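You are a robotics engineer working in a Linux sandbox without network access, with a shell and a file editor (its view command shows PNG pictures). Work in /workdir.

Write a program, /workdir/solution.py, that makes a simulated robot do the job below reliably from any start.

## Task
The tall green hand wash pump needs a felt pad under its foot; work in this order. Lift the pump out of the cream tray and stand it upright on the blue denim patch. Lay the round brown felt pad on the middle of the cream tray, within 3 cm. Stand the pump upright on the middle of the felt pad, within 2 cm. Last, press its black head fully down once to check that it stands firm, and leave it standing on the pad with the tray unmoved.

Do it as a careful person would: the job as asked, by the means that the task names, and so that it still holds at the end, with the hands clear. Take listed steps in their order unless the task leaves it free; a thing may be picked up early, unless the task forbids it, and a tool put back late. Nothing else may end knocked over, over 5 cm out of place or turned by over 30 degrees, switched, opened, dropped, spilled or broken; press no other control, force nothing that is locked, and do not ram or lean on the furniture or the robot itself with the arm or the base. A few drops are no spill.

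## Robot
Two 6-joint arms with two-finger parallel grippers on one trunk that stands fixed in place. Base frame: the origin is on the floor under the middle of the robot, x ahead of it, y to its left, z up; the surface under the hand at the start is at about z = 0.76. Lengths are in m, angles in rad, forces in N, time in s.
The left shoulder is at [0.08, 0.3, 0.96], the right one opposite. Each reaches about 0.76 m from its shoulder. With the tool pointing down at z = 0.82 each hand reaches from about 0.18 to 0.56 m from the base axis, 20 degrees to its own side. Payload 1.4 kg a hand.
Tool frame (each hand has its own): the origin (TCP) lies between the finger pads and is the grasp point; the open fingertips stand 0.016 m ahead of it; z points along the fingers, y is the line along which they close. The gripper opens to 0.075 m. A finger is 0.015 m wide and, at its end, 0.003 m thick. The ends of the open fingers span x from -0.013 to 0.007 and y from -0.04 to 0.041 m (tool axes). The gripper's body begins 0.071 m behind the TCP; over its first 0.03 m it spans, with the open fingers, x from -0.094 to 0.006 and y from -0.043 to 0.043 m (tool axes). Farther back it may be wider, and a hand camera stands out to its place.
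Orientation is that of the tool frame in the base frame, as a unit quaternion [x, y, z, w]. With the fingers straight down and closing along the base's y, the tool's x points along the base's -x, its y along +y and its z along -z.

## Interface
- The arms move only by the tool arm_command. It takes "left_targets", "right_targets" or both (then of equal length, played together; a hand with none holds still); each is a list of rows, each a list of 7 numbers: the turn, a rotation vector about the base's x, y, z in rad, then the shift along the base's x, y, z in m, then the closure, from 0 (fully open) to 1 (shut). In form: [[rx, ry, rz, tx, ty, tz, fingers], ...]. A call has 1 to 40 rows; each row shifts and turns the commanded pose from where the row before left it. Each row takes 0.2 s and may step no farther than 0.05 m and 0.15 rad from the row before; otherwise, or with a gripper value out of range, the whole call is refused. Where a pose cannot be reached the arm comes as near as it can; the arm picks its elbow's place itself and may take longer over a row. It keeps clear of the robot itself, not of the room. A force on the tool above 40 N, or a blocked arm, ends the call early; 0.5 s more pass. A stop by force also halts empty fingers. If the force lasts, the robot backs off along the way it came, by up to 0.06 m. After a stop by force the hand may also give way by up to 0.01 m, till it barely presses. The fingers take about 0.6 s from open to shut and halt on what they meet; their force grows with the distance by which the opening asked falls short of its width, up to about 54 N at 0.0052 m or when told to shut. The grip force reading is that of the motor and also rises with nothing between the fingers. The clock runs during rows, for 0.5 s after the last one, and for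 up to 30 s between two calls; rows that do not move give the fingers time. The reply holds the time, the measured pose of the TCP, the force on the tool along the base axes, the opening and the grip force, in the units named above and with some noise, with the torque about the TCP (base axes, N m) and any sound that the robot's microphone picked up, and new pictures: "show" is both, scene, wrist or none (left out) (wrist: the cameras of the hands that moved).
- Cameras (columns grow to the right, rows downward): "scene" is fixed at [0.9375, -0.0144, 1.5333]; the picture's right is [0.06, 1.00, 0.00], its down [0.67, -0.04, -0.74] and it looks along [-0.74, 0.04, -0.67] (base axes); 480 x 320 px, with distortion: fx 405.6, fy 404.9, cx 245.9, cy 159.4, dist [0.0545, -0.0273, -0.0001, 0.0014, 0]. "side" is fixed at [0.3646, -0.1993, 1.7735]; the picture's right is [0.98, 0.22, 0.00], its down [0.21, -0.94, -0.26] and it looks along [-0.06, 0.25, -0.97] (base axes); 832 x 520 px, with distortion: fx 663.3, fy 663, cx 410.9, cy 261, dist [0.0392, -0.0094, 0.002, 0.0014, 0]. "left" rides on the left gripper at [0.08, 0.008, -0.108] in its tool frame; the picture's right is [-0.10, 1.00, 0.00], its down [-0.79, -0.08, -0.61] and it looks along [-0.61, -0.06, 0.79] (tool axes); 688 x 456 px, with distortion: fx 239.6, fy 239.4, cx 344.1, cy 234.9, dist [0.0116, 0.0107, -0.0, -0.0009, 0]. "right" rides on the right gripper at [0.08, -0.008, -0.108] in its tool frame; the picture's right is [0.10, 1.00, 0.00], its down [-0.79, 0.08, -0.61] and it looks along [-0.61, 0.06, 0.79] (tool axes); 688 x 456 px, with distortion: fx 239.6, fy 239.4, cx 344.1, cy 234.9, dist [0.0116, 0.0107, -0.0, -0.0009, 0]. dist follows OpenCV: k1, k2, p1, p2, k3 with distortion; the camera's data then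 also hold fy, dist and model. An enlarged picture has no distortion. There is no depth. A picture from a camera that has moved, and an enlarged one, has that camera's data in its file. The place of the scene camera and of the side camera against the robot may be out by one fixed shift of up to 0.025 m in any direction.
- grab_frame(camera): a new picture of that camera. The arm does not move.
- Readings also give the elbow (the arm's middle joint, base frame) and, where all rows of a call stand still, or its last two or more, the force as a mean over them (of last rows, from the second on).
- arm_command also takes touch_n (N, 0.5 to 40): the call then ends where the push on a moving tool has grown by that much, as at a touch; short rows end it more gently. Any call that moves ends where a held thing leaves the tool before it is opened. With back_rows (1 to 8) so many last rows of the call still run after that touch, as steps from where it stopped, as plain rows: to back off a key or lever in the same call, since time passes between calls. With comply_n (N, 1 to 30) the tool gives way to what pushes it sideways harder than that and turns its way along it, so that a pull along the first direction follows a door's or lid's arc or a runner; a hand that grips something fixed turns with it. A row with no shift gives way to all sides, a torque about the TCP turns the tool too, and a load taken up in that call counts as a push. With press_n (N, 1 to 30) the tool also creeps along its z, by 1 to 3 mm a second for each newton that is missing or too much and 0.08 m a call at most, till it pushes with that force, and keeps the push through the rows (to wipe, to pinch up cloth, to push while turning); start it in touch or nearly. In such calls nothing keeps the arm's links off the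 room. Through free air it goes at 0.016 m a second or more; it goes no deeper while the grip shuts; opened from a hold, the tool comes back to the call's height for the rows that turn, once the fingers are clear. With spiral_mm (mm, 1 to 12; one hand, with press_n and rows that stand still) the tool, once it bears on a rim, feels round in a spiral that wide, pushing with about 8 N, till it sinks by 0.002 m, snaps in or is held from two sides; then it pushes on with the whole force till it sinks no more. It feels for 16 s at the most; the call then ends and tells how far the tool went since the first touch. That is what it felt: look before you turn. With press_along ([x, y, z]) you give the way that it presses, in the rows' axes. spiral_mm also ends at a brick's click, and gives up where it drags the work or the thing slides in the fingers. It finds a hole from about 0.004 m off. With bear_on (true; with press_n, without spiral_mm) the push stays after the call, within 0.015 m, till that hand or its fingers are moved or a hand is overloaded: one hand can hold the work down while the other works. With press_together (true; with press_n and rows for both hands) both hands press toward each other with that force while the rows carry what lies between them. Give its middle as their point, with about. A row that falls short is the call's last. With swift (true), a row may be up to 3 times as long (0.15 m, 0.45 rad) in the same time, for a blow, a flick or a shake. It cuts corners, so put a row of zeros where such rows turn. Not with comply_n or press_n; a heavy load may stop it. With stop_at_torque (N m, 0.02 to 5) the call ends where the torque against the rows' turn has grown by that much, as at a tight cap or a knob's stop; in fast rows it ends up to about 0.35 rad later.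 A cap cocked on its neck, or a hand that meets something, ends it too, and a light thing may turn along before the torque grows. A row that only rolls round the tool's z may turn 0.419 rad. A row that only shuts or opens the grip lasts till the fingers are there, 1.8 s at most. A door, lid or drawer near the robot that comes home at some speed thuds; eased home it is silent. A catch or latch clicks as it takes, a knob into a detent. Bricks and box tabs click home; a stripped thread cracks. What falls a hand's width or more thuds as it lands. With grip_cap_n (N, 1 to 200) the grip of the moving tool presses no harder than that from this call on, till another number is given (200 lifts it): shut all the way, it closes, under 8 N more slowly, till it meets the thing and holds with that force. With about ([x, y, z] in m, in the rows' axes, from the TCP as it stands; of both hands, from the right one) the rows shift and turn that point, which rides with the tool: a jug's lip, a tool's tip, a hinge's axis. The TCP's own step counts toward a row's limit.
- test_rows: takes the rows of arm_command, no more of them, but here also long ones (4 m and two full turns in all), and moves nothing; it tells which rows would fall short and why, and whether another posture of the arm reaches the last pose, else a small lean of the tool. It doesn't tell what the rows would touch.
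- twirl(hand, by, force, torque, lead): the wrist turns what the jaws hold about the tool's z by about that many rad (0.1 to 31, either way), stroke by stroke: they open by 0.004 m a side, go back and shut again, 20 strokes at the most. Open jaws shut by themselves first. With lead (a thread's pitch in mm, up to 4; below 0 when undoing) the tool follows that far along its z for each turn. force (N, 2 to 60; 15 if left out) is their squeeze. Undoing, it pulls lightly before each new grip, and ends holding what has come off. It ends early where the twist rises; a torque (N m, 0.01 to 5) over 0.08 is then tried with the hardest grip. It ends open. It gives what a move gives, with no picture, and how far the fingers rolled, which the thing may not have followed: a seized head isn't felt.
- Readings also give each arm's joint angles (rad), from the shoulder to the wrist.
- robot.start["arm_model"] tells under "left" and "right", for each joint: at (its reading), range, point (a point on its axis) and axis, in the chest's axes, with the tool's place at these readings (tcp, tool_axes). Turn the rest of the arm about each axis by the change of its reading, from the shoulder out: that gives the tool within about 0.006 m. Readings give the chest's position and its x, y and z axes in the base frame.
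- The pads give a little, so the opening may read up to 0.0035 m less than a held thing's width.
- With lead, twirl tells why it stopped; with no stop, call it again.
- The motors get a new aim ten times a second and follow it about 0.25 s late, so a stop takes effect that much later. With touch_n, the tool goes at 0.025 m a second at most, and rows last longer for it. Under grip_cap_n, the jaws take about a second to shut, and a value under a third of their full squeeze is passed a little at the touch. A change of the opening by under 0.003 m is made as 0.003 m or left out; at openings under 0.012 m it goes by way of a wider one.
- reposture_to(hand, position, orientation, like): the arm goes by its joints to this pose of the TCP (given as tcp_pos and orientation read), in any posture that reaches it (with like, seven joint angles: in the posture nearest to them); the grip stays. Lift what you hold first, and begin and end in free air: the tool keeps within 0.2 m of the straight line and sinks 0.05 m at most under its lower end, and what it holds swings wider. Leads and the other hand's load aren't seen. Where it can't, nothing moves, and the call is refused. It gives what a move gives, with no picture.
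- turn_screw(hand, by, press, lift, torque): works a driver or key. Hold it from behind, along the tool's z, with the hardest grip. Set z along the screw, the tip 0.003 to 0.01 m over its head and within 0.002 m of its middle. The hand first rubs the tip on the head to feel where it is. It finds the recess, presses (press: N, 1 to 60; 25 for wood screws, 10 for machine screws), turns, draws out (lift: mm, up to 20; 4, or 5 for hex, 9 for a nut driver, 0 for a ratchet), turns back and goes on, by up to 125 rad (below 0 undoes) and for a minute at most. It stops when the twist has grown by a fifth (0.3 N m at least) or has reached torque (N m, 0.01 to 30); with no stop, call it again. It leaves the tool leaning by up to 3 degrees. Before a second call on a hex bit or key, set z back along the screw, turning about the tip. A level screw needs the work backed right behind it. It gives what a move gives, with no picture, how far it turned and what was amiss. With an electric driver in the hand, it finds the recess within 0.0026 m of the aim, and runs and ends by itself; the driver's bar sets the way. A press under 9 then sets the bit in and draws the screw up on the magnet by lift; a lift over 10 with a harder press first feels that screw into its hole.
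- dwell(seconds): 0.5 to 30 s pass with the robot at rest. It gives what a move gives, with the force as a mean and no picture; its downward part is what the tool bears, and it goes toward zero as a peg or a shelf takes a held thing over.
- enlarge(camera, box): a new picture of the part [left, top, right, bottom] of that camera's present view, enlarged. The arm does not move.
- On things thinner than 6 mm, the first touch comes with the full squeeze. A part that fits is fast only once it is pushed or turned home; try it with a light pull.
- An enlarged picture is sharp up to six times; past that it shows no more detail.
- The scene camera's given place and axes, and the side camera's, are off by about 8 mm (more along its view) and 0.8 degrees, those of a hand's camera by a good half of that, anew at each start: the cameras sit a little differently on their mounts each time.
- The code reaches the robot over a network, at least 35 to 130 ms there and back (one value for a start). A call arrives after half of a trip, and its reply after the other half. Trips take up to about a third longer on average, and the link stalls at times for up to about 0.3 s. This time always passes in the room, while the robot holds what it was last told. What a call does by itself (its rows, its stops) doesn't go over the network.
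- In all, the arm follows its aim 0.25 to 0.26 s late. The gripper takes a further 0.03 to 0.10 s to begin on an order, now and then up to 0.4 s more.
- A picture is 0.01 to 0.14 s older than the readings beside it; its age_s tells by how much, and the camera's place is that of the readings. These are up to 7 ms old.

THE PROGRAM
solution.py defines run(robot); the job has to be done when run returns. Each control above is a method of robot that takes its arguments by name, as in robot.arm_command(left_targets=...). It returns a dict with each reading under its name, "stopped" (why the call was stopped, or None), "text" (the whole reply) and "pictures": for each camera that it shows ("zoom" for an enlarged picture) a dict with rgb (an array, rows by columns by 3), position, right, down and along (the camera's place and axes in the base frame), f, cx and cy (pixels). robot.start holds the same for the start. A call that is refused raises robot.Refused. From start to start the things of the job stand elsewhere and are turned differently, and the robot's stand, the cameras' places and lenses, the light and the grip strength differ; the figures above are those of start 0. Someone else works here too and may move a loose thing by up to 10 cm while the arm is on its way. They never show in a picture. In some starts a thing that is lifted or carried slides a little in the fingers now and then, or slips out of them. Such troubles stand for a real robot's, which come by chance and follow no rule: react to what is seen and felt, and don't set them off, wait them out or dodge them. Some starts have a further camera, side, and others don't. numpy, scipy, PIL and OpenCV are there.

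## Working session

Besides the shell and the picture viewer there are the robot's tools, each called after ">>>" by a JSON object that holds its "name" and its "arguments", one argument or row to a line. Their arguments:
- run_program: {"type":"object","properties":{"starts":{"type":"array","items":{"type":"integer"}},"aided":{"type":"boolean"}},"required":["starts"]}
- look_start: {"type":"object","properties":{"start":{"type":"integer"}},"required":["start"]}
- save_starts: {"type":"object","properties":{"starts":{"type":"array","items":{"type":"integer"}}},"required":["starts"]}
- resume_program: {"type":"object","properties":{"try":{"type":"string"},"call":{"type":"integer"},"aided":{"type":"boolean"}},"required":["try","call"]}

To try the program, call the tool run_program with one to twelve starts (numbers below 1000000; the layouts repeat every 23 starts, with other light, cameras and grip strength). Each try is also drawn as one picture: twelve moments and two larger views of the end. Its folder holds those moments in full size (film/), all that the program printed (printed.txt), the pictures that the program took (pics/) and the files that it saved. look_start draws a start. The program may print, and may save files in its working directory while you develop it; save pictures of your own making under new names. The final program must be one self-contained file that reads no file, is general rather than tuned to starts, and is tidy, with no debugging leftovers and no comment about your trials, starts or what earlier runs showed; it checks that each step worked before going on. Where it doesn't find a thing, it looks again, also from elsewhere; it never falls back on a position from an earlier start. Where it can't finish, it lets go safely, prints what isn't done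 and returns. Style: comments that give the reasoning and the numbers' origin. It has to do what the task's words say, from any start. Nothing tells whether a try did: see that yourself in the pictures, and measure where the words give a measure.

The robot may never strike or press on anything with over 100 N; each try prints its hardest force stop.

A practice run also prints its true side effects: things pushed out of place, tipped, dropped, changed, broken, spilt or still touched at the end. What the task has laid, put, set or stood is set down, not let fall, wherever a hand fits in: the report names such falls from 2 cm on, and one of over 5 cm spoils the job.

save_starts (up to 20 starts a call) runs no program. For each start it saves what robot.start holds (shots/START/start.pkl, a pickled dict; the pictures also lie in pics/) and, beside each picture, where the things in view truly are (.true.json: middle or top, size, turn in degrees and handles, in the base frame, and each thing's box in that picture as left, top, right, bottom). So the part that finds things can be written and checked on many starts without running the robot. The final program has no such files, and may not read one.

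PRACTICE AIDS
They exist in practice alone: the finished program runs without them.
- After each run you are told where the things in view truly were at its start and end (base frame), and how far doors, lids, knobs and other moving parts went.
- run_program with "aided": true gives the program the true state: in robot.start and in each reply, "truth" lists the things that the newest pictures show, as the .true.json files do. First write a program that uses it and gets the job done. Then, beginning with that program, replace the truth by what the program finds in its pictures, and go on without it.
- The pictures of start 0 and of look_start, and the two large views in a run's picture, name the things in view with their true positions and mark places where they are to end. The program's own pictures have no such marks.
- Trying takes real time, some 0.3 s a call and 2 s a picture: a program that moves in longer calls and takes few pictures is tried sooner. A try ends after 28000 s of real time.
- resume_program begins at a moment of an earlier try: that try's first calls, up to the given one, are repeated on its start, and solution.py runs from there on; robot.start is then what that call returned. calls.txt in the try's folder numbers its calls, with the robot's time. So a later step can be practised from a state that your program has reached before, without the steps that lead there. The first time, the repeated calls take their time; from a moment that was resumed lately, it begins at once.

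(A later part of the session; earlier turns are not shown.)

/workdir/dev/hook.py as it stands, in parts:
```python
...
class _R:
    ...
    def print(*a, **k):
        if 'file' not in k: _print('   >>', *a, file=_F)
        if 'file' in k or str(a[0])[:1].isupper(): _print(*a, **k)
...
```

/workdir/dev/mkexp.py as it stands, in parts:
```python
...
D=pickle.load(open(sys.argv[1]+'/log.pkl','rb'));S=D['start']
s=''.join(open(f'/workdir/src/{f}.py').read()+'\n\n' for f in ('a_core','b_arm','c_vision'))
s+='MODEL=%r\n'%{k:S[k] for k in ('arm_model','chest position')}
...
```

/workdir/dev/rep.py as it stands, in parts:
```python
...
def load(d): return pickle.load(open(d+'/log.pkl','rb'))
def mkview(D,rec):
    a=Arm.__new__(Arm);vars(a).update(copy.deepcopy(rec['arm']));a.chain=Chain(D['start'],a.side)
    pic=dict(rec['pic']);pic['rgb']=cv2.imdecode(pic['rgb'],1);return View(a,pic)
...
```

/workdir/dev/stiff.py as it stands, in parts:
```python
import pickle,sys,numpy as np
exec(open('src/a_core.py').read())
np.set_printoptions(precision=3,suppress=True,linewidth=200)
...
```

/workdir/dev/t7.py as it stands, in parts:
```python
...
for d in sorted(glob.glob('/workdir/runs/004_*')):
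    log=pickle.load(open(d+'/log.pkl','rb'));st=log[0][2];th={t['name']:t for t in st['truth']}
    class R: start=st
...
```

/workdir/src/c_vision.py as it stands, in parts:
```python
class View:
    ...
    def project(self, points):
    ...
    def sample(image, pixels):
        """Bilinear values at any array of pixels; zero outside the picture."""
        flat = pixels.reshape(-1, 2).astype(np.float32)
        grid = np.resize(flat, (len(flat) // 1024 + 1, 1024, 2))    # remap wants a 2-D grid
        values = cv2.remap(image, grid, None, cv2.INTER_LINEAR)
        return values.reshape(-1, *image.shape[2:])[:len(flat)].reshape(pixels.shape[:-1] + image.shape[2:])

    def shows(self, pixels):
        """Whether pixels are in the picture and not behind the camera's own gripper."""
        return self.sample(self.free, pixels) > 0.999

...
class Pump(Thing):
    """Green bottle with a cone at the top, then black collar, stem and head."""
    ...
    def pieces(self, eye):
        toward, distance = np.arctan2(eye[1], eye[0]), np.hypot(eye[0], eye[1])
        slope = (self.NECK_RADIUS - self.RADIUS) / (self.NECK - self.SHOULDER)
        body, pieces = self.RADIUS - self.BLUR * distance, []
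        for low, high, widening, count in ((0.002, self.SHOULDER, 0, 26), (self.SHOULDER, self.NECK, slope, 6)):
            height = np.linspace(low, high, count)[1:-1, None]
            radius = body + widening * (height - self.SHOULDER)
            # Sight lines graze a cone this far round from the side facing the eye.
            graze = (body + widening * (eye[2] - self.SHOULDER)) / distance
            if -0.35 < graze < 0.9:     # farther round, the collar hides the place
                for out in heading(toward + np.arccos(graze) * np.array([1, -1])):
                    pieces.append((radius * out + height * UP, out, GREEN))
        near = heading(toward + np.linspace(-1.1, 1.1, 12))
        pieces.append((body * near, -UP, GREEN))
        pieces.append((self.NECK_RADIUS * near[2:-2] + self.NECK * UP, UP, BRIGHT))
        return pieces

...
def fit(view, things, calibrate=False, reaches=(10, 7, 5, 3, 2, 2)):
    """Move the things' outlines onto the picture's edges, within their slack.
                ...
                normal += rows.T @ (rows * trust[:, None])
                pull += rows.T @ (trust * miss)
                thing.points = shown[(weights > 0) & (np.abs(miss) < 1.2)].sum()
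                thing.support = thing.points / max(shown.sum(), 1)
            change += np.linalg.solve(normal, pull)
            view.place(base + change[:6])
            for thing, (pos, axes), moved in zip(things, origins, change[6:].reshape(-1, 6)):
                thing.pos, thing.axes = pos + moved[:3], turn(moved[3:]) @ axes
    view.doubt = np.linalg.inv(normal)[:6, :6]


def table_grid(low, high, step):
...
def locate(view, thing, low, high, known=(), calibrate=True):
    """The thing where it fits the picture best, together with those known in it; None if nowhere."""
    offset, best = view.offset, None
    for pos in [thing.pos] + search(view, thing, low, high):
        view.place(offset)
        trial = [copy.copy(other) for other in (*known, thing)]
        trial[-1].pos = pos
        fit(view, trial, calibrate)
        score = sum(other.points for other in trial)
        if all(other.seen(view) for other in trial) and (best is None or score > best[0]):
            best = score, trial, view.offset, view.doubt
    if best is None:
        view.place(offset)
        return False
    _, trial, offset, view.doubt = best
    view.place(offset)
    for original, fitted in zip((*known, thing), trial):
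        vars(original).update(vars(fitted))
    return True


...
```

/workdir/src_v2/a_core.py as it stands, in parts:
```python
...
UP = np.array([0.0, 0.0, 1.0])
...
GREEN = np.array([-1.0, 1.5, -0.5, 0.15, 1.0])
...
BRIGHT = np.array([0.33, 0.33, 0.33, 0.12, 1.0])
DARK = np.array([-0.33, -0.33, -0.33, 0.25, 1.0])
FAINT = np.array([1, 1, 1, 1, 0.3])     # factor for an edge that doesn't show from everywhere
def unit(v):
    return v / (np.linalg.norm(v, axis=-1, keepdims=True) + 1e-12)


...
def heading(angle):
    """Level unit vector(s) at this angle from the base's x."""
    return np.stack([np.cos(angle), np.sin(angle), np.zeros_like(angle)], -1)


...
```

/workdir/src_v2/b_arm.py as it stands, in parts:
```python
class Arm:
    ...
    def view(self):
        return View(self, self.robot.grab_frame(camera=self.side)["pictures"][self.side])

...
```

```bash
cd /workdir; for s in 10 4; do echo ---- $s; awk '/== touch_head/{f=1} f' runs/017_start$s/trace.txt | cut -c1-150 | grep -v "     fit" | head -80; done; grep -H "onpad" runs/017_*/trace.txt
```

```text
---- 10
== touch_head
== find
123 PIC left foot [533. 107. 768.] tilt [0. 0.]/0 pad [535 108 766] tray [535 100] denim [ 532 -168] 
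     locate Pump 1.00/76 [540.4 101.1 768.3] tilt [ 0. -0.] moved [-0.6  0.1  0.1] dtcp [-0.1 -0.1 -0.3] [-0.  0. -0.]
124 l grip 1.00 w 0.0 41.7 at [357.5 173.6 968.9]
125 l mv [121.3 -47.   26.2] at [478.2 126.6 997.4] err [-0.6 -0.   2.3] [ 0.1 -0.2  0.1] F [-3.2  1.7 -2.3] w 0.0
126 PIC left foot [533. 107. 768.] tilt [0. 0.]/0 pad [535 108 766] tray [535 100] denim [ 532 -168] 
     locate Pump 1.00/68 [547.1 103.9 768.3] tilt [ 0. -0.] moved [6.6 2.8 0. ] dtcp [ 1.4 -0.6  0.9] [-0.1 -0.4 -0. ]
127 l mv [ 61.2 -19.6 -17.2] at [541.1 105.7 981.7] err [ 0.3 -0.6  0.6] [ 0.   0.1 -0.3] F [-1.5  0.  -0.2] w 0.0
128 PIC left foot [533. 107. 768.] tilt [0. 0.]/0 pad [535 108 766] tray [535 100] denim [ 532 -168] 
     locate Pump 0.93/51 [549.6 103.2 768.7] tilt [ 0. -0.] moved [ 2.6 -0.6  0.4] dtcp [ 2.3 -1.  -9.6] [ 0.3  0.9 -0. ]
129 l mv [0.  1.  0.4] at [542.7 107.3 965.2] err [-0.7  1.5 -7.3] [0.4 0.8 0.5] F [ 0.5 -0.4  0. ] w 0.0
130 l mv [ 0.7 -1.5  3.3] at [543.  106.3 968. ] err [-0.4  0.5 -0.5] [ 0.   0.3 -0.1] F [ 1.7 -1.5 -0.7] w 0.0
131 l mv [ 0.4 -0.5 -2.5] at [543.8 106.  968.5] err [0.4 0.3 3. ] [-0.2 -0.6  0.1] F [ 2.6 -1.1  1. ] w 0.0
== press
132 PIC left foot [533. 107. 768.] tilt [0. 0.]/0 pad [535 108 766] tray [535 100] denim [ 532 -168] 
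   >> tip 0.3050365497075658 17.867405987869933
133 l mv [-0.4 -0.3 -1. ] at [541.3 106.9 964.4] err [-2.   1.2 -3.1] [ 0.4  0.7 -0. ] F [ 3.  -2.3  2.7] w 0.0
134 PIC left foot [533. 107. 768.] tilt [0. 0.]/0 pad [535 108 766] tray [535 100] denim [ 532 -168] 
   >> tip 1.4166666666666667 4.843315792078418
135 l mv [ 2.  -1.2 -3. ] at [541.1 107.2 958.2] err [-2.3  1.4 -3.3] [ 0.4  0.7 -0. ] F [-2.4  1.6 -0.5] w 0.0
136 PIC left foot [533. 107. 768.] tilt [0. 0.]/0 head 0.0005 pad [535 108 766] tray [535 100] denim [ 532 -168] 
   >> tip 2.8333333333333335 10.482084079693616
137 l mv [ 2.3 -1.4 -3. ] at [543.7 106.1 956.1] err [0.3 0.4 0.9] [-0.1  0.1 -0. ] F [-4.6  1.7  1.3] w 0.0
138 PIC left foot [532.5 107.8 768. ] tilt [ 1. -1.]/1 head 0.0021 pad [535 108 766] tray [535 100] denim [ 532 -168] 
   >> tip 4.25 13.075987837545128
139 l mv [-0.3 -0.4 -2.1] at [544.3 105.3 953. ] err [ 0.9 -0.4 -1. ] [-0.1 -0.2 -0. ] F [1.3 0.  6.4] w 0.0
140 PIC left foot [533.5 106.8 768. ] tilt [ 1. -1.]/1 head 0.005 pad [535 108 766] tray [535 100] denim [ 532 -168] 
   >> tip 5.666666666666667 16.432559724881944
141 l mv [-0.9  0.4 -3. ] at [542.6 105.6 951.5] err [-0.8 -0.1  1.5] [-0.1 -0.1 -0. ] F [-1.4  0.8  4.8] w 0.0
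142 PIC left foot [533.2 107.8 768. ] tilt [ 1. -1.]/1 head 0.0061 pad [535 108 766] tray [535 100] denim [ 532 -168] 
   >> tip 7.083333333333334 17.093386158115674
143 l mv [ 0.8  0.1 -1.5] at [543.1 106.  949.6] err [-0.3  0.2 -0.4] [0.1 0.1 0. ] F [-2.2  0.5  7.4] w 0.0
144 PIC left foot [534.2 107.8 768. ] tilt [ 1. -1.]/1 head 0.0074 pad [535 108 766] tray [535 100] denim [ 532 -168] 
   >> tip 8.5 18.6462424854153
145 l mv [ 0.3 -0.2  3.5] at [544.1 105.2 953.6] err [ 0.7 -0.5  0.5] [ 0.   0.1 -0. ] F [-4.7  2.1  2.5] w 0.0
146 l mv [-0.7  0.5  3.5] at [544.3 106.  957.8] err [0.9 0.3 0.7] [-0.1 -0.1 -0. ] F [-3.5  1.3 -1.3] w 0.0
147 l mv [-0.9 -0.3  3.5] at [545.3 104.9 962.2] err [ 1.9 -0.9  0.8] [-0.1 -0.6  0.1] F [ 1.2  0.  -1.6] w 0.0
148 l mv [-1.9  0.9  3.5] at [545.6 105.  966. ] err [ 2.2 -0.8  0.4] [-0.2 -0.6 -0. ] F [ 0.4  0.1 -1.5] w 0.0
149 l mv [-2.2  0.8  3.5] at [543.4 105.5 970. ] err [-0.  -0.3  0.5] [ 0.  -0.  -0.1] F [ 4.4 -1.5  0.8] w 0.0
150 l mv [0.  0.3 3.5] at [543.5 106.3 976.3] err [0.1 0.5 2.8] [-0.   0.   0.1] F [-0.8  0.4 -2.1] w 0.0
151 l mv [-0.1 -0.5 14.2] at [543.3 105.9 991.6] err [-0.1  0.1  1.1] [-0.1 -0.4 -0. ] F [-4.7  1.8 -2.1] w 0.0
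== watch
152 l mv [-179.3   71.9  -21.6] at [363.1 177.9 970. ] err [-0.9  0.1 -0. ] [-0.  -0.1 -0.2] F [2.9 0.5 0.3] w 0.0
   >> Setback: the head didn't go fully down
== free_left
153 l mv [ 0.  0. 15.] at [363.5 177.9 985.3] err [ 0.3 -0.1  0.3] [-0.1 -0.1 -0. ] F [ 0.8  0.2 -2.4] w 0.0
154 l grip 0.00 w 75.1 0.0 at [363.4 177.7 987.3]
== free_right
   >> Not done: press
---- 4
== touch_head
== find
150 PIC left foot [479.   54.2 768. ] tilt [0. 1.]/1 pad [481  51 766] tray [485  50] denim [ 482 -218] 
     locate Pump 0.99/75 [482.8  56.9 768.5] tilt [0.1 0.1] moved [-1.   1.1  0.2] dtcp [ 0.   0.3 -0.6] [ 0.1 -0.  -0. ]
151 l grip 1.00 w 0.0 42.8 at [315.3 152.4 961.2]
152 l mv [109.7 -62.2  34.1] at [424.9  90.  996. ] err [ 0.  -0.1  0.7] [ 0.4 -0.  -0.2] F [-2.8  2.5 -2.6] w 0.0
153 PIC left foot [479.   54.2 768. ] tilt [0. 1.]/1 pad [481  51 766] tray [485  50] denim [ 482 -218] 
     locate Pump 0.97/66 [486.9  54.2 768.5] tilt [0.1 0.1] moved [ 4.1 -2.7 -0. ] dtcp [0.7 0.5 1.6] [ 0.1 -0.4 -0.1]
154 l mv [ 55.4 -32.9 -16.3] at [481.1  58.3 983. ] err [0.1 0.7 1.7] [-0.  -0.3  0.3] F [-4.   2.8 -2. ] w 0.0
155 PIC left foot [479.   54.2 768. ] tilt [0. 1.]/1 pad [481  51 766] tray [485  50] denim [ 482 -218] 
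     locate Pump 0.86/44 [487.1  55.7 768.5] tilt [0.1 0.1] moved [ 0.2  1.5 -0. ] dtcp [-0.3  0.2 -0.3] [ 0.1  0.1 -0.1]
156 l mv [  0.5   0.5 -10.4] at [482.5  59.1 971.8] err [ 1.2  0.  -0.5] [ 0.2  0.1 -0.4] F [ 0.2 -0.4  1.8] w 0.0
157 l mv [-1.2 -0.  -3.5] at [483.1  57.5 969. ] err [ 1.8 -1.6  0.7] [-0.4 -0.2 -0. ] F [ 5.  -2.4  2.4] w 0.0
158 l mv [-1.8  1.6 -3.7] at [482.4  57.5 968.5] err [ 1.1 -1.6  3.2] [-0.5 -0.7  0.3] F [ 3.9 -2.7  1.8] w 0.0
== press
159 PIC left foot [480.   54.2 768. ] tilt [0. 1.]/1 head 0.0015 pad [481  51 766] tray [485  50] denim [ 482 -218] 
   >> tip -1.5210246051984289 17.723576980232696
160 l mv [-1.1  1.6 -1. ] at [482.2  60.5 967.3] err [ 0.9  1.4 -0.2] [ 0.2 -0.   0.1] F [ 5.9 -3.5  3.8] w 0.0
161 PIC left foot [479.8  53.5 768. ] tilt [-1.  1.]/1 head 0.0026 pad [481  51 766] tray [485  50] denim [ 482 -218] 
   >> tip 1.4166666666666667 -1.105144740084607
162 l mv [-0.9 -1.4 -1.2] at [480.6  58.9 965.1] err [-0.7 -0.2 -1. ] [-0.1 -0.1 -0.3] F [ 3.8 -2.   4.1] w 0.0
163 PIC left foot [479.8  54.5 768. ] tilt [-1.  1.]/1 head 0.004 pad [481  51 766] tray [485  50] denim [ 482 -218] 
   >> tip 2.8333333333333335 0.7662084092581178
164 l mv [ 0.7  0.2 -2.2] at [480.9  58.8 962.5] err [-0.4 -0.3 -0.4] [ 0.1  0.2 -0. ] F [-2.9  1.9  5.2] w 0.0
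165 PIC left foot [479.8  54.5 767. ] tilt [-1.  1.]/1 head 0.0058 pad [481  51 766] tray [485  50] denim [ 482 -218] 
   >> tip 4.25 2.858694009115453
166 l mv [ 0.4  0.3 -2.6] at [482.8  58.3 960.3] err [ 1.5 -0.8  0.4] [-0.2 -0.3  0.1] F [-2.1  1.2  6.5] w 0.0
167 PIC left foot [480.   54.2 767. ] tilt [0. 1.]/0 head 0.0074 pad [481  51 766] tray [485  50] denim [ 482 -218] 
   >> tip 5.666666666666667 5.736710688171609
   !! heard click
168 l mv [-1.5  0.8 -2.2] at [481.7  59.3 958.9] err [0.4 0.2 0.8] [0.  0.1 0. ] F [0.  0.3 7.2] w 0.0
169 PIC left foot [480.   54.2 767. ] tilt [0. 1.]/1 head 0.0089 pad [481  51 766] tray [485  50] denim [ 482 -218] 
   >> tip 7.083333333333334 7.002537551186655
170 l mv [-0.4 -0.2 -1.4] at [480.9  58.7 957.2] err [-0.4 -0.4 -0.3] [-0.  -0.1 -0. ] F [-1.1  0.7  8.3] w 0.0
171 PIC left foot [480.   54.2 767. ] tilt [0. 1.]/1 head 0.0102 pad [481  51 766] tray [485  50] denim [ 482 -218] 
   >> tip 8.5 7.959265426866091
172 l mv [ 0.4  0.4 -1.7] at [480.6  59.5 956. ] err [-0.7  0.4  0.5] [0.2 0.2 0. ] F [-2.9  1.7  9.7] w 0.0
173 PIC left foot [479.8  55.2 767. ] tilt [-1.  1.]/1 head 0.0108 pad [481  51 766] tray [485  50] denim [ 482 -218] 
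   >> tip 9.916666666666668 8.893855776472199
174 l mv [ 0.7 -0.4 -1.2] at [482.   58.8 953.3] err [ 0.8 -0.3 -1.5] [-0.1  0.1 -0. ] F [-1.1  0.5 13.1] w 0.0
175 PIC left foot [480.  55. 767.] tilt [0. 0.]/0 head 0.013 pad [481  51 766] tray [485  50] denim [ 482 -218] 
   >> tip 11.333333333333334 12.237978585713849
176 l mv [-0.8  0.3 -2.7] at [481.1  58.3 952.9] err [-0.1 -0.8  2.3] [-0.1 -0.4  0. ] F [ 0.3 -1.  14.6] w 0.0
177 PIC left foot [480.  55. 767.] tilt [0. 0.]/0 head 0.013 pad [481  51 766] tray [485  50] denim [ 482 -218] 
   >> tip 12.75 12.293347914478947
178 l mv [ 0.1  0.8 -0.5] at [481.3  60.1 952.3] err [ 0.1  1.  -0.1] [ 0.  -0.1  0.3] F [ 0.7 -0.1 15.1] w 0.0
179 PIC left foot [480.  55. 767.] tilt [0. 0.]/0 head 0.013 pad [481  51 766] tray [485  50] denim [ 482 -218] 
   >> tip 14.166666666666668 12.539549766135583
180 l mv [-0.1 -1.   3.5] at [480.3  59.1 955. ] err [-0.9 -0.  -0.8] [ 0.3  0.6 -0.2] F [-1.9  1.2  9.2] w 0.0
181 l mv [0.9 0.  3.5] at [481.7  58.5 957.9] err [ 0.4 -0.6 -0.6] [-0.1 -0.2  0. ] F [-2.4  2.6  6.7] w 0.0
182 l mv [-0.4  0.6  3.5] at [481.9  59.  962.6] err [ 0.6 -0.1  1.2] [-0.1  0.   0.1] F [ 2.9 -1.   5.7] w 0.0
183 l mv [-0.6  0.1  3.5] at [481.7  58.2 966.4] err [ 0.4 -0.9  0.3] [-0.1 -0.3  0.1] F [ 2.7 -0.5  2.2] w 0.0
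184 l mv [-0.4  0.9  3.5] at [481.7  58.8 968.8] err [ 0.5 -0.2 -1.1] [-0.1 -0.2  0.1] F [ 1.4 -1.1 -0.8] w 0.0
185 l mv [-0.5  0.2  3.5] at [479.4  60.5 969.2] err [-1.8  1.4 -3.2] [ 0.5  0.6 -0. ] F [ 0.8  0.3 -1.6] w 0.0
186 l mv [ 1.8 -1.4  3.5] at [477.9  61.1 972.5] err [-3.3  2.  -0.1] [ 0.2  0.6 -0.1] F [-3.6  3.2 -2. ] w 0.0
187 l mv [ 3.3 -2.  17.7] at [480.9  60.3 991.3] err [-0.3  1.2  1. ] [-0.1 -0.1  0.1] F [-4.7  2.9 -2.4] w 0.0
== watch
188 l mv [-167.4   94.8  -21.3] at [314.6 154.5 969. ] err [ 1.1 -0.6 -1. ] [ 0.1  0.3 -0.8] F [ 2.7 -1.5  0.2] w 0.0
189 PIC right foot [479.   55.2 768. ] tilt [0. 1.]/1 pad [481  51 766] tray [485  50] denim [ 482 -218] 
     locate Pump 1.00/76 [464.8  61.3 768. ] tilt [0.1 0.1] moved [-0.2  1.   0. ] dtcp [-0.1 -0.  -0.1] [0. 0. 0.]
runs/017_start10/trace.txt:   >> onpad [ 1.1 -0.3  0.2]
runs/017_start12/trace.txt:   >> onpad [-0.8 -0.3  0.3]
runs/017_start4/trace.txt:   >> onpad [0.3 3.9 0.3]
runs/017_start5/trace.txt:   >> onpad [-0.   6.2  0.2]
runs/017_start7/trace.txt:   >> onpad [-0.8 -2.9  0.4]
runs/017_start9/trace.txt:   >> onpad [-3.4  1.7 -0. ]
```

```bash
cd /workdir; python3 - <<'E'
import cv2,numpy as np
ims=[cv2.imread(f'runs/017_start10/v{n}l.jpg')[0:560,450:950] for n in (126,128,132,144)]
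cv2.imwrite('dev/m.png',np.hstack(ims))
E
grep -A1 "PIC left" runs/017_start10/trace.txt | tail -22 | grep fit
```

```text
     fit Pump 0.92/49 [548.3 103.8 772.1] tilt [-0.4  0.3] moved [-1.4  0.6  3.4]
     fit Pump 0.91/51 [548.  103.6 772.4] tilt [-0.4  0.4] moved [-1.6  0.4  3.8]
     fit Pump 0.89/51 [548.  103.5 771.7] tilt [-0.4  0.3] moved [-1.7  0.3  3.1]
     fit Pump 0.93/53 [548.8 103.5 772.2] tilt [-0.1  0.1] moved [-0.8  0.2  3.6]
     fit Pump 0.95/54 [549.  103.7 772.6] tilt [-0.1 -0.1] moved [-0.7  0.5  3.9]
     fit Pump 0.95/54 [547.9 103.9 771.7] tilt [-0.3 -0.2] moved [-1.8  0.6  3. ]
     fit Pump 0.97/56 [548.  104.  771.3] tilt [-0.1 -0.2] moved [-1.6  0.8  2.6]
```

View /workdir/dev/m.png

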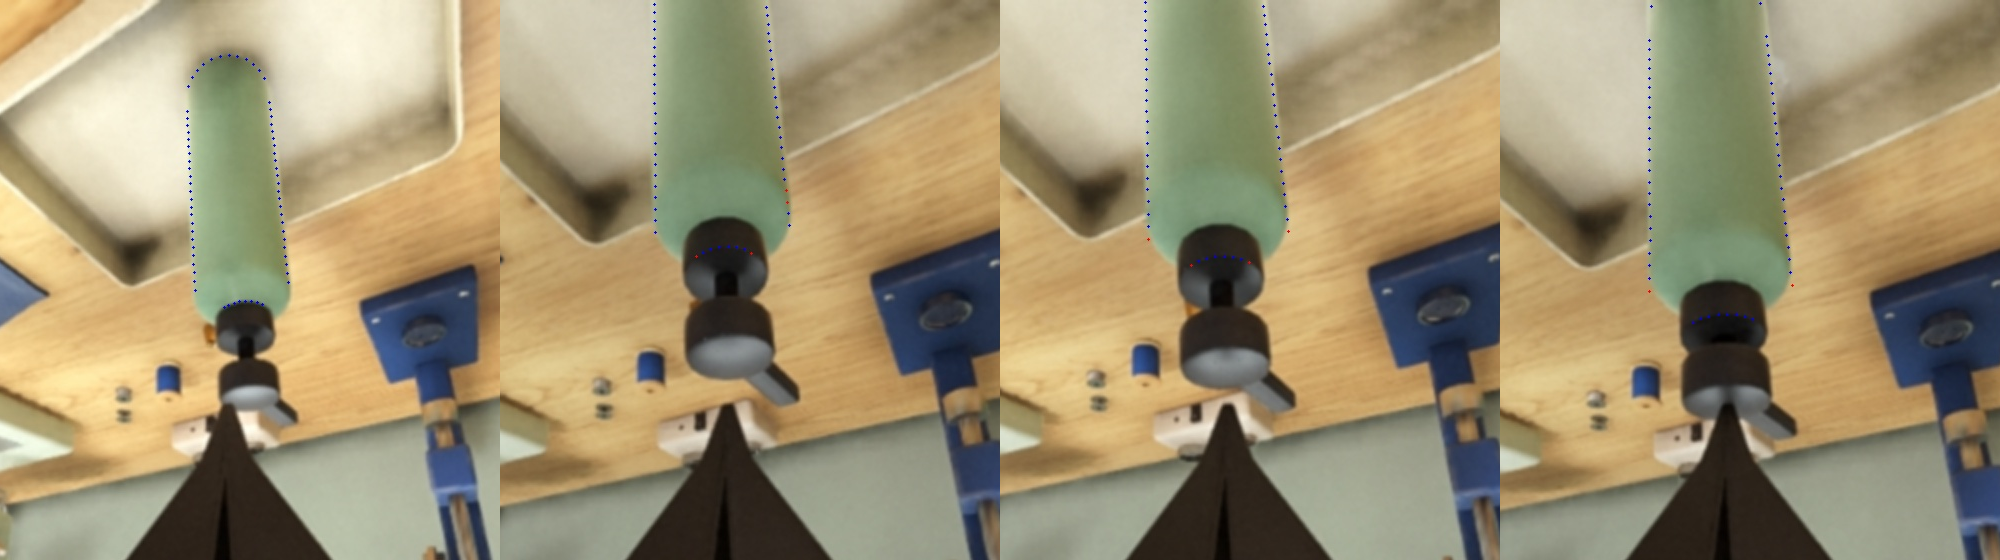

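```bash
cd /workdir; cat > dev/t2.py <<'E'
exec(open('/workdir/dev/rep.py').read())
np.set_printoptions(precision=2)
out=[]
for d in sorted(glob.glob('runs/01[567]_*')):
    D=load(d); rows=[]
    for r in D['views']:
        for c in r['calls']:
            if c[1]=='Pump' and c[0]=='locate':
                v=mkview(D,r); p=Pump(np.zeros(3)); vars(p).update(c[2])
                if np.linalg.norm(p.pos+.14*UP-v.eye)>0.3: continue
                fit(v,[p],True)
                if p.support<0.8: continue
                eye=(v.eye-p.pos); near=heading(np.arctan2(eye[1],eye[0])+np.linspace(-.6,.6,6))
                res=[]
                for h in (p.NECK,p.COLLAR):
                    pts=p.pos+p.NECK_RADIUS*near+h*UP; px=v.project(pts); n=unit(v.project(pts+1e-4*UP)-px)
                    if not v.shows(px).all(): res+= [np.nan]*2; continue
                    st=np.median(v.sample(v.log,px-2.5*n)-v.sample(v.log,px+2.5*n),0); res+=[st.mean(), st@GREEN[:3]]
                rows.append(res)
    rows=np.array(rows); print(d,len(rows),'neck bright',np.nanmin(rows[:,0]).round(2),np.nanmedian(rows[:,0]).round(2),'green',np.nanmin(rows[:,1]).round(2),np.nanmedian(rows[:,1]).round(2),'| collar bright',np.nanmax(rows[:,2]).round(2),'green',np.nanmax(rows[:,3]).round(2),'sum neck',np.nanmin(rows[:,0]+rows[:,1]).round(2),'collar',np.nanmax(rows[:,2]+rows[:,3]).round(2))
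E
python3 dev/t2.py
```

```text
runs/015_start13 10 neck bright 0.97 1.21 green 0.09 0.22 | collar bright -0.02 green 0.0 sum neck 1.17 collar -0.07
runs/015_start17 10 neck bright 0.81 1.13 green 0.13 0.24 | collar bright -0.1 green 0.01 sum neck 1.0 collar -0.12
runs/015_start8 17 neck bright 0.63 1.07 green 0.1 0.2 | collar bright 0.08 green -0.0 sum neck 0.76 collar 0.08
runs/016_start11 10 neck bright 0.87 1.14 green 0.06 0.25 | collar bright 0.03 green 0.04 sum neck 1.05 collar -0.0
runs/016_start2 11 neck bright 0.96 1.15 green 0.05 0.26 | collar bright -0.06 green 0.05 sum neck 1.16 collar -0.09
runs/016_start22 15 neck bright 0.95 1.14 green 0.03 0.19 | collar bright -0.08 green -0.0 sum neck 1.15 collar -0.11
runs/016_start3 10 neck bright 0.86 1.03 green 0.09 0.26 | collar bright 0.03 green 0.08 sum neck 0.94 collar 0.02
runs/016_start6 10 neck bright 0.95 1.06 green 0.04 0.22 | collar bright 0.01 green 0.02 sum neck 1.05 collar -0.01
runs/017_start10 10 neck bright 0.85 1.18 green 0.12 0.19 | collar bright 0.06 green -0.01 sum neck 0.97 collar 0.02
runs/017_start12 10 neck bright 0.65 1.12 green 0.14 0.22 | collar bright 0.08 green -0.01 sum neck 0.84 collar 0.04
runs/017_start4 10 neck bright 0.65 1.12 green 0.08 0.2 | collar bright 0.05 green 0.02 sum neck 0.86 collar 0.07
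runs/017_start5 10 neck bright 0.84 1.23 green 0.11 0.25 | collar bright -0.04 green 0.02 sum neck 1.12 collar -0.03
runs/017_start7 10 neck bright 0.93 1.24 green 0.04 0.24 | collar bright -0.05 green 0.08 sum neck 1.21 collar -0.08
runs/017_start9 10 neck bright 0.86 1.23 green 0.15 0.24 | collar bright 0.12 green -0.0 sum neck 1.01 collar 0.1
```

```bash
cd /workdir; python3 - <<'E'
p='src/a_core.py'; s=open(p).read()
s=s.replace("""DARK = np.array(""","""ABOVE_BLACK = np.array([0.33, 0.33, 0.33, 0.6, 1.0])
DARK = np.array(""")
open(p,'w').write(s)
p='src/c_vision.py'; s=open(p).read()
s=s.replace("self.NECK * UP, UP, BRIGHT))","self.NECK * UP, UP, ABOVE_BLACK))")
s=s.replace("""    view.doubt = np.linalg.inv(normal)[:6, :6]
""","""    view.doubt = np.linalg.inv(normal)[:6, :6]
    return change @ prior @ change / 2
""")
s=s.replace("""        fit(view, trial, calibrate)
        score = sum(other.points for other in trial)
""","""        strain = fit(view, trial, calibrate)
        score = sum(other.points for other in trial) - strain
""")
open(p,'w').write(s)
E
cat > dev/reg.py <<'E'
"""replay every recorded locate with old (src_v2) and new code; print the differences"""
import pickle,glob,sys,numpy as np
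def mod(d):
    g={}
    for f in ('a_core','b_arm','c_vision'): exec(open(f'/workdir/{d}/{f}.py').read(),g)
    return g
np.set_printoptions(precision=1,suppress=True,linewidth=200)
def replay(g,D,r):
    a=g['Arm'].__new__(g['Arm']);vars(a).update(g['copy'].deepcopy(r['arm']));a.chain=g['Chain'](D['start'],a.side)
    pic=dict(r['pic']);pic['rgb']=g['cv2'].imdecode(pic['rgb'],1);v=g['View'](a,pic);known=[];out=[]
    for c in r['calls']:
        if c[0]!='locate': continue
        t=g[c[1]](np.zeros(3));vars(t).update(c[2]);cal=abs(c[3][1][0]-c[3][0][0])>0.11
        ok=g['locate'](v,t,*c[3],known,cal)
        if ok: known.append(t)
        out.append((c[1],ok,t))
    return [(n,ok,(t.pos-v.tcp)*1000,t.support,t.points) for n,ok,t in out]
O,N=mod(sys.argv[1]),mod('src');cnt=0
for d in sys.argv[2:]:
    D=pickle.load(open(d+'/log.pkl','rb'))
    for r in D['views']:
        for o,n in zip(replay(O,D,r),replay(N,D,r)):
            cnt+=1
            if o[1]!=n[1] or np.abs(o[2]-n[2]).max()>1.5: print(d,r['n'],r['side'],o[0],o[1],n[1],n[2]-o[2],'%.2f/%d -> %.2f/%d'%(*o[3:],*n[3:]))
print(cnt)
E
time (python3 dev/reg.py src_v2 runs/017_* > /tmp/a.txt & python3 dev/reg.py src_v2 runs/016_* > /tmp/b.txt; wait); cat /tmp/a.txt /tmp/b.txt
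```

```text
runs/017_start10 128 left Pump True True [ -0.2   0.4 -10.1] 0.81/51 -> 1.00/49
runs/017_start7 87 left Pad True True [-1.8  5.6  2. ] 1.00/32 -> 1.00/32
runs/017_start7 87 left Tray True True [-2.1 10.9  2.1] 0.83/83 -> 0.93/96
197
runs/016_start22 176 left Pump False True [-0.6  0.2 -0.5] 0.86/65 -> 0.78/38
172
real	1m18.139s
user	2m23.247s
sys	0m0.766s
```

```bash
cd /workdir; for d in runs/01[67]_*; do echo -n "$d "; awk '/PIC left/{l=1} /PIC right/{l=0} l&&/locate Tray [01]/{print $4,$5,$6,$7}' $d/trace.txt | tr -d '[]' | awk '{printf "(%d %d) ",$1,$2}'; echo; done; grep -h ">> grip" runs/01[67]_*/trace.txt; grep -h ">> spy\|>> ring" runs/017_*/trace.txt
```

```text
runs/016_start11 (483 90) (483 93) (480 95) (480 90) (480 90) 
runs/016_start2 (505 68) (506 67) (509 65) (503 65) (503 65) 
runs/016_start22 (481 2) (482 0) (486 5) (485 -15) (483 -16) (483 -16) 
runs/016_start3 (429 56) (429 56) (433 57) (430 41) (429 41) (428 51) 
runs/016_start6 (526 37) (531 40) (528 42) (527 39) (527 39) 
runs/017_start10 (542 92) (543 96) (543 96) (542 93) (543 93) 
runs/017_start12 (493 58) (495 59) (498 58) (493 58) (493 58) 
runs/017_start4 (491 53) (492 55) (494 56) (492 41) (491 50) (489 51) 
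runs/017_start5 (468 42) (469 42) (472 50) (471 32) (469 42) (467 44) 
runs/017_start7 (481 50) (482 50) (485 56) (481 39) (479 48) 
runs/017_start9 (480 53) (481 54) (484 52) (478 54) (478 54) 
   >> grip [13.6  0.  25.  66.6] 155
   >> grip [ 10.5 -60.   25.   19.2] 0
   >> grip [13.6  0.  25.  27.6] 41
   >> grip [13.6  0.  25.  32.9] 30
   >> grip [13.6  0.  25.  70.7] 93
   >> grip [13.6  0.  25.  47.4] 74
   >> grip [13.6  0.  25.  26.4] 15
   >> grip [  8.7 -80.   25.   17.2] 0
   >> grip [ 12.6 -20.   25.   23.7] 0
   >> grip [13.6  0.  25.  75.1] 109
   >> grip [13.6  0.  25.  44.6] 31
   >> spy [543.9  96.7 764.2] [14.8 -5.6 -0. ] [0.1 0.1]
   >> ring 1.0 1.0
   >> spy [540.8 101.1 767.9] [13.9 -7.8  0. ] [-0.1 -0.3]
   >> spy [494.3  60.6 764.4] [11.6  8.1 -0. ] [0.2 0.2]
   >> ring 1.0 1.0
   >> spy [493.5  59.1 767.9] [ 9.5  6.5 -0. ] [ 0. -0.]
   >> spy [493.   55.6 764.3] [15.6 -3.5 -0. ] [ 0.  -0.1]
   >> ring 1.0 1.0
   >> spy [481.7  43.2 768. ] [11.  -9.7  0. ] [0.4 0.7]
   >> spy [483.6  54.6 767.9] [10.5 -8.  -0. ] [0.2 0.5]
   >> spy [470.7  46.6 764. ] [-22.7  -2.2  -0. ] [0.2 0.1]
   >> ring 1.0 1.0
   >> spy [465.5  38.4 768. ] [-24.1  -9.3  -0. ] [0.3 0.3]
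   >> spy [464.2  53.  767.9] [-27.   -4.8  -0. ] [-0.  -0.1]
   >> spy [483.   50.8 764.2] [ 2.7 -7.4 -0. ] [0.2 0.1]
   >> ring 1.0 1.0
   >> spy [477.6  52.5 767.9] [ -0.1 -10.5   0. ] [0.2 0.3]
   >> spy [481.   54.9 764.1] [ 4.4  6.2 -0. ] [0.1 0.2]
   >> ring 1.0 1.0
   >> spy [479.5  57.5 767.9] [0.6 7.8 0. ] [0.2 0.2]
```

```bash
cd /workdir; awk '/== lay_pad/{f=1} /== touch_head/{f=0} f' runs/017_start4/trace.txt | grep -A2 "PIC left" | grep -v "mv\|^--\|==" | cut -c1-170
```

```text
48 PIC left foot [ 483. -219.  764.] tilt [0. 0.]/0 pad [467 201 762] tray [485  50] denim [ 482 -218] 
     locate Pad 1.00/32 [474.3 208.4 759.9] tilt [ 0. -0.] moved [ 2.3  2.8 -0.1] dtcp [ 0.3 -0.1  1.2] [-0.  -0.2  0.1]
     locate Tray 0.85/88 [494.6  56.5 759.7] tilt [-0. -0.] moved [15.5 -0.9 -0.1] dtcp [ 0.1 -0.3  1.7] [-0.2 -0.2  0.1]
52 PIC left foot [ 483. -219.  764.] tilt [0. 0.]/0 pad [467 201 762] tray [485  50] denim [ 482 -218] 
     locate Pad 0.91/29 [472.5 199.8 760. ] tilt [ 0. -0.] moved [-2.1 -7.6 -0. ] dtcp [ 1.  -0.5  3.8] [-0.4 -0.6 -0.4]
54 PIC left foot [ 483. -219.  764.] tilt [0. 0.]/0 pad [467 201 762] tray [485  50] denim [ 482 -218] 
     locate Pad 1.00/32 [471.5 197.  760. ] tilt [ 0. -0.] moved [-0.9 -2.8 -0. ] dtcp [-0.3  0.3  0.4] [0.1 0.1 0.1]
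85 PIC left foot [ 483. -219.  764.] tilt [0. 0.]/0 pad [479  50 766] tray [485  50] denim [ 482 -218] 
     locate Pad 1.00/32 [499.8  45.1 763.9] tilt [-0.  0.] moved [ 8.2 -0.9 -0. ] dtcp [ 1.3 -0.8  2. ] [-0.2 -0.4  0.1]
     locate Tray 0.73/76 [492.9  41.1 759.7] tilt [-0.1 -0.1] moved [ -1.8 -15.4   0. ] dtcp [-2.3 -1.7 -0.8] [-0.6  1.   0.2]
101 PIC left foot [483. -23. 812.] tilt [0. 0.]/0 pad [479  50 766] tray [485  50] denim [ 482 -218] 
     locate Pad 1.00/32 [485.5  47.3 763.8] tilt [ 0. -0.] moved [ 0.7 -0.2 -0.1] dtcp [ 0.1 -0.   0.2] [ 0. -0. -0.]
     locate Tray 0.67/62 [491.1  50.4 760. ] tilt [-0.1  0. ] moved [-1.7  9.3  0.3] dtcp [-0.1  0.7 -0.5] [ 0.3 -0.  -0.1]
115 PIC left foot [476.8  44.  767. ] tilt [-1.  0.]/1 pad [480  50 765] tray [485  50] denim [ 482 -218] 
     locate HeldPump 1.00/44 [481.7  43.2 768. ] tilt [0.4 0.7] moved [-4.5 -6.2 -0. ] dtcp [ 0. -0.  0.] [-0. -0.  0.]
   >> spy [481.7  43.2 768. ] [11.  -9.7  0. ] [0.4 0.7]
124 PIC left foot [483.2  -7.8 810. ] tilt [1. 1.]/1 pad [480  50 766] tray [485  50] denim [ 482 -218] 
     locate Pad 1.00/32 [485.3  49.5 763.7] tilt [ 0. -0.] moved [ 1.5  0.1 -0.1] dtcp [ 0.1 -0.1  0.2] [-0. -0. -0.]
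     locate Tray 0.82/78 [489.2  51.2 760.3] tilt [-0.   0.1] moved [-1.9  0.8  0.3] dtcp [-0.   0.6 -1.1] [ 0.3 -0.1 -0.2]
138 PIC left foot [479.  54. 767.] tilt [0. 0.]/0 pad [480  51 765] tray [485  50] denim [ 482 -218] 
     locate HeldPump 1.00/44 [483.6  54.6 767.9] tilt [0.2 0.5] moved [-0.6  1.7 -0.1] dtcp [ 0. -0.  0.] [-0. -0. -0.]
   >> spy [483.6  54.6 767.9] [10.5 -8.  -0. ] [0.2 0.5]
146 PIC left foot [479.   54.2 768. ] tilt [0. 1.]/1 pad [481  51 766] tray [485  50] denim [ 482 -218] 
     locate Pump 0.97/74 [483.8  55.8 768.3] tilt [0. 0.] moved [0.3 3.9 0.3] dtcp [-0.  0. -0.] [0. 0. 0.]
   >> onpad [0.3 3.9 0.3]
```

```bash
cd /workdir; python3 - <<'E'
import cv2,numpy as np
ims=[cv2.imread(f'runs/017_start4/v{n:03d}l.jpg')[0:640,200:1200] for n in (85,101)]
cv2.imwrite('dev/m.png',np.hstack(ims))
E
```

```text
(no output)
```

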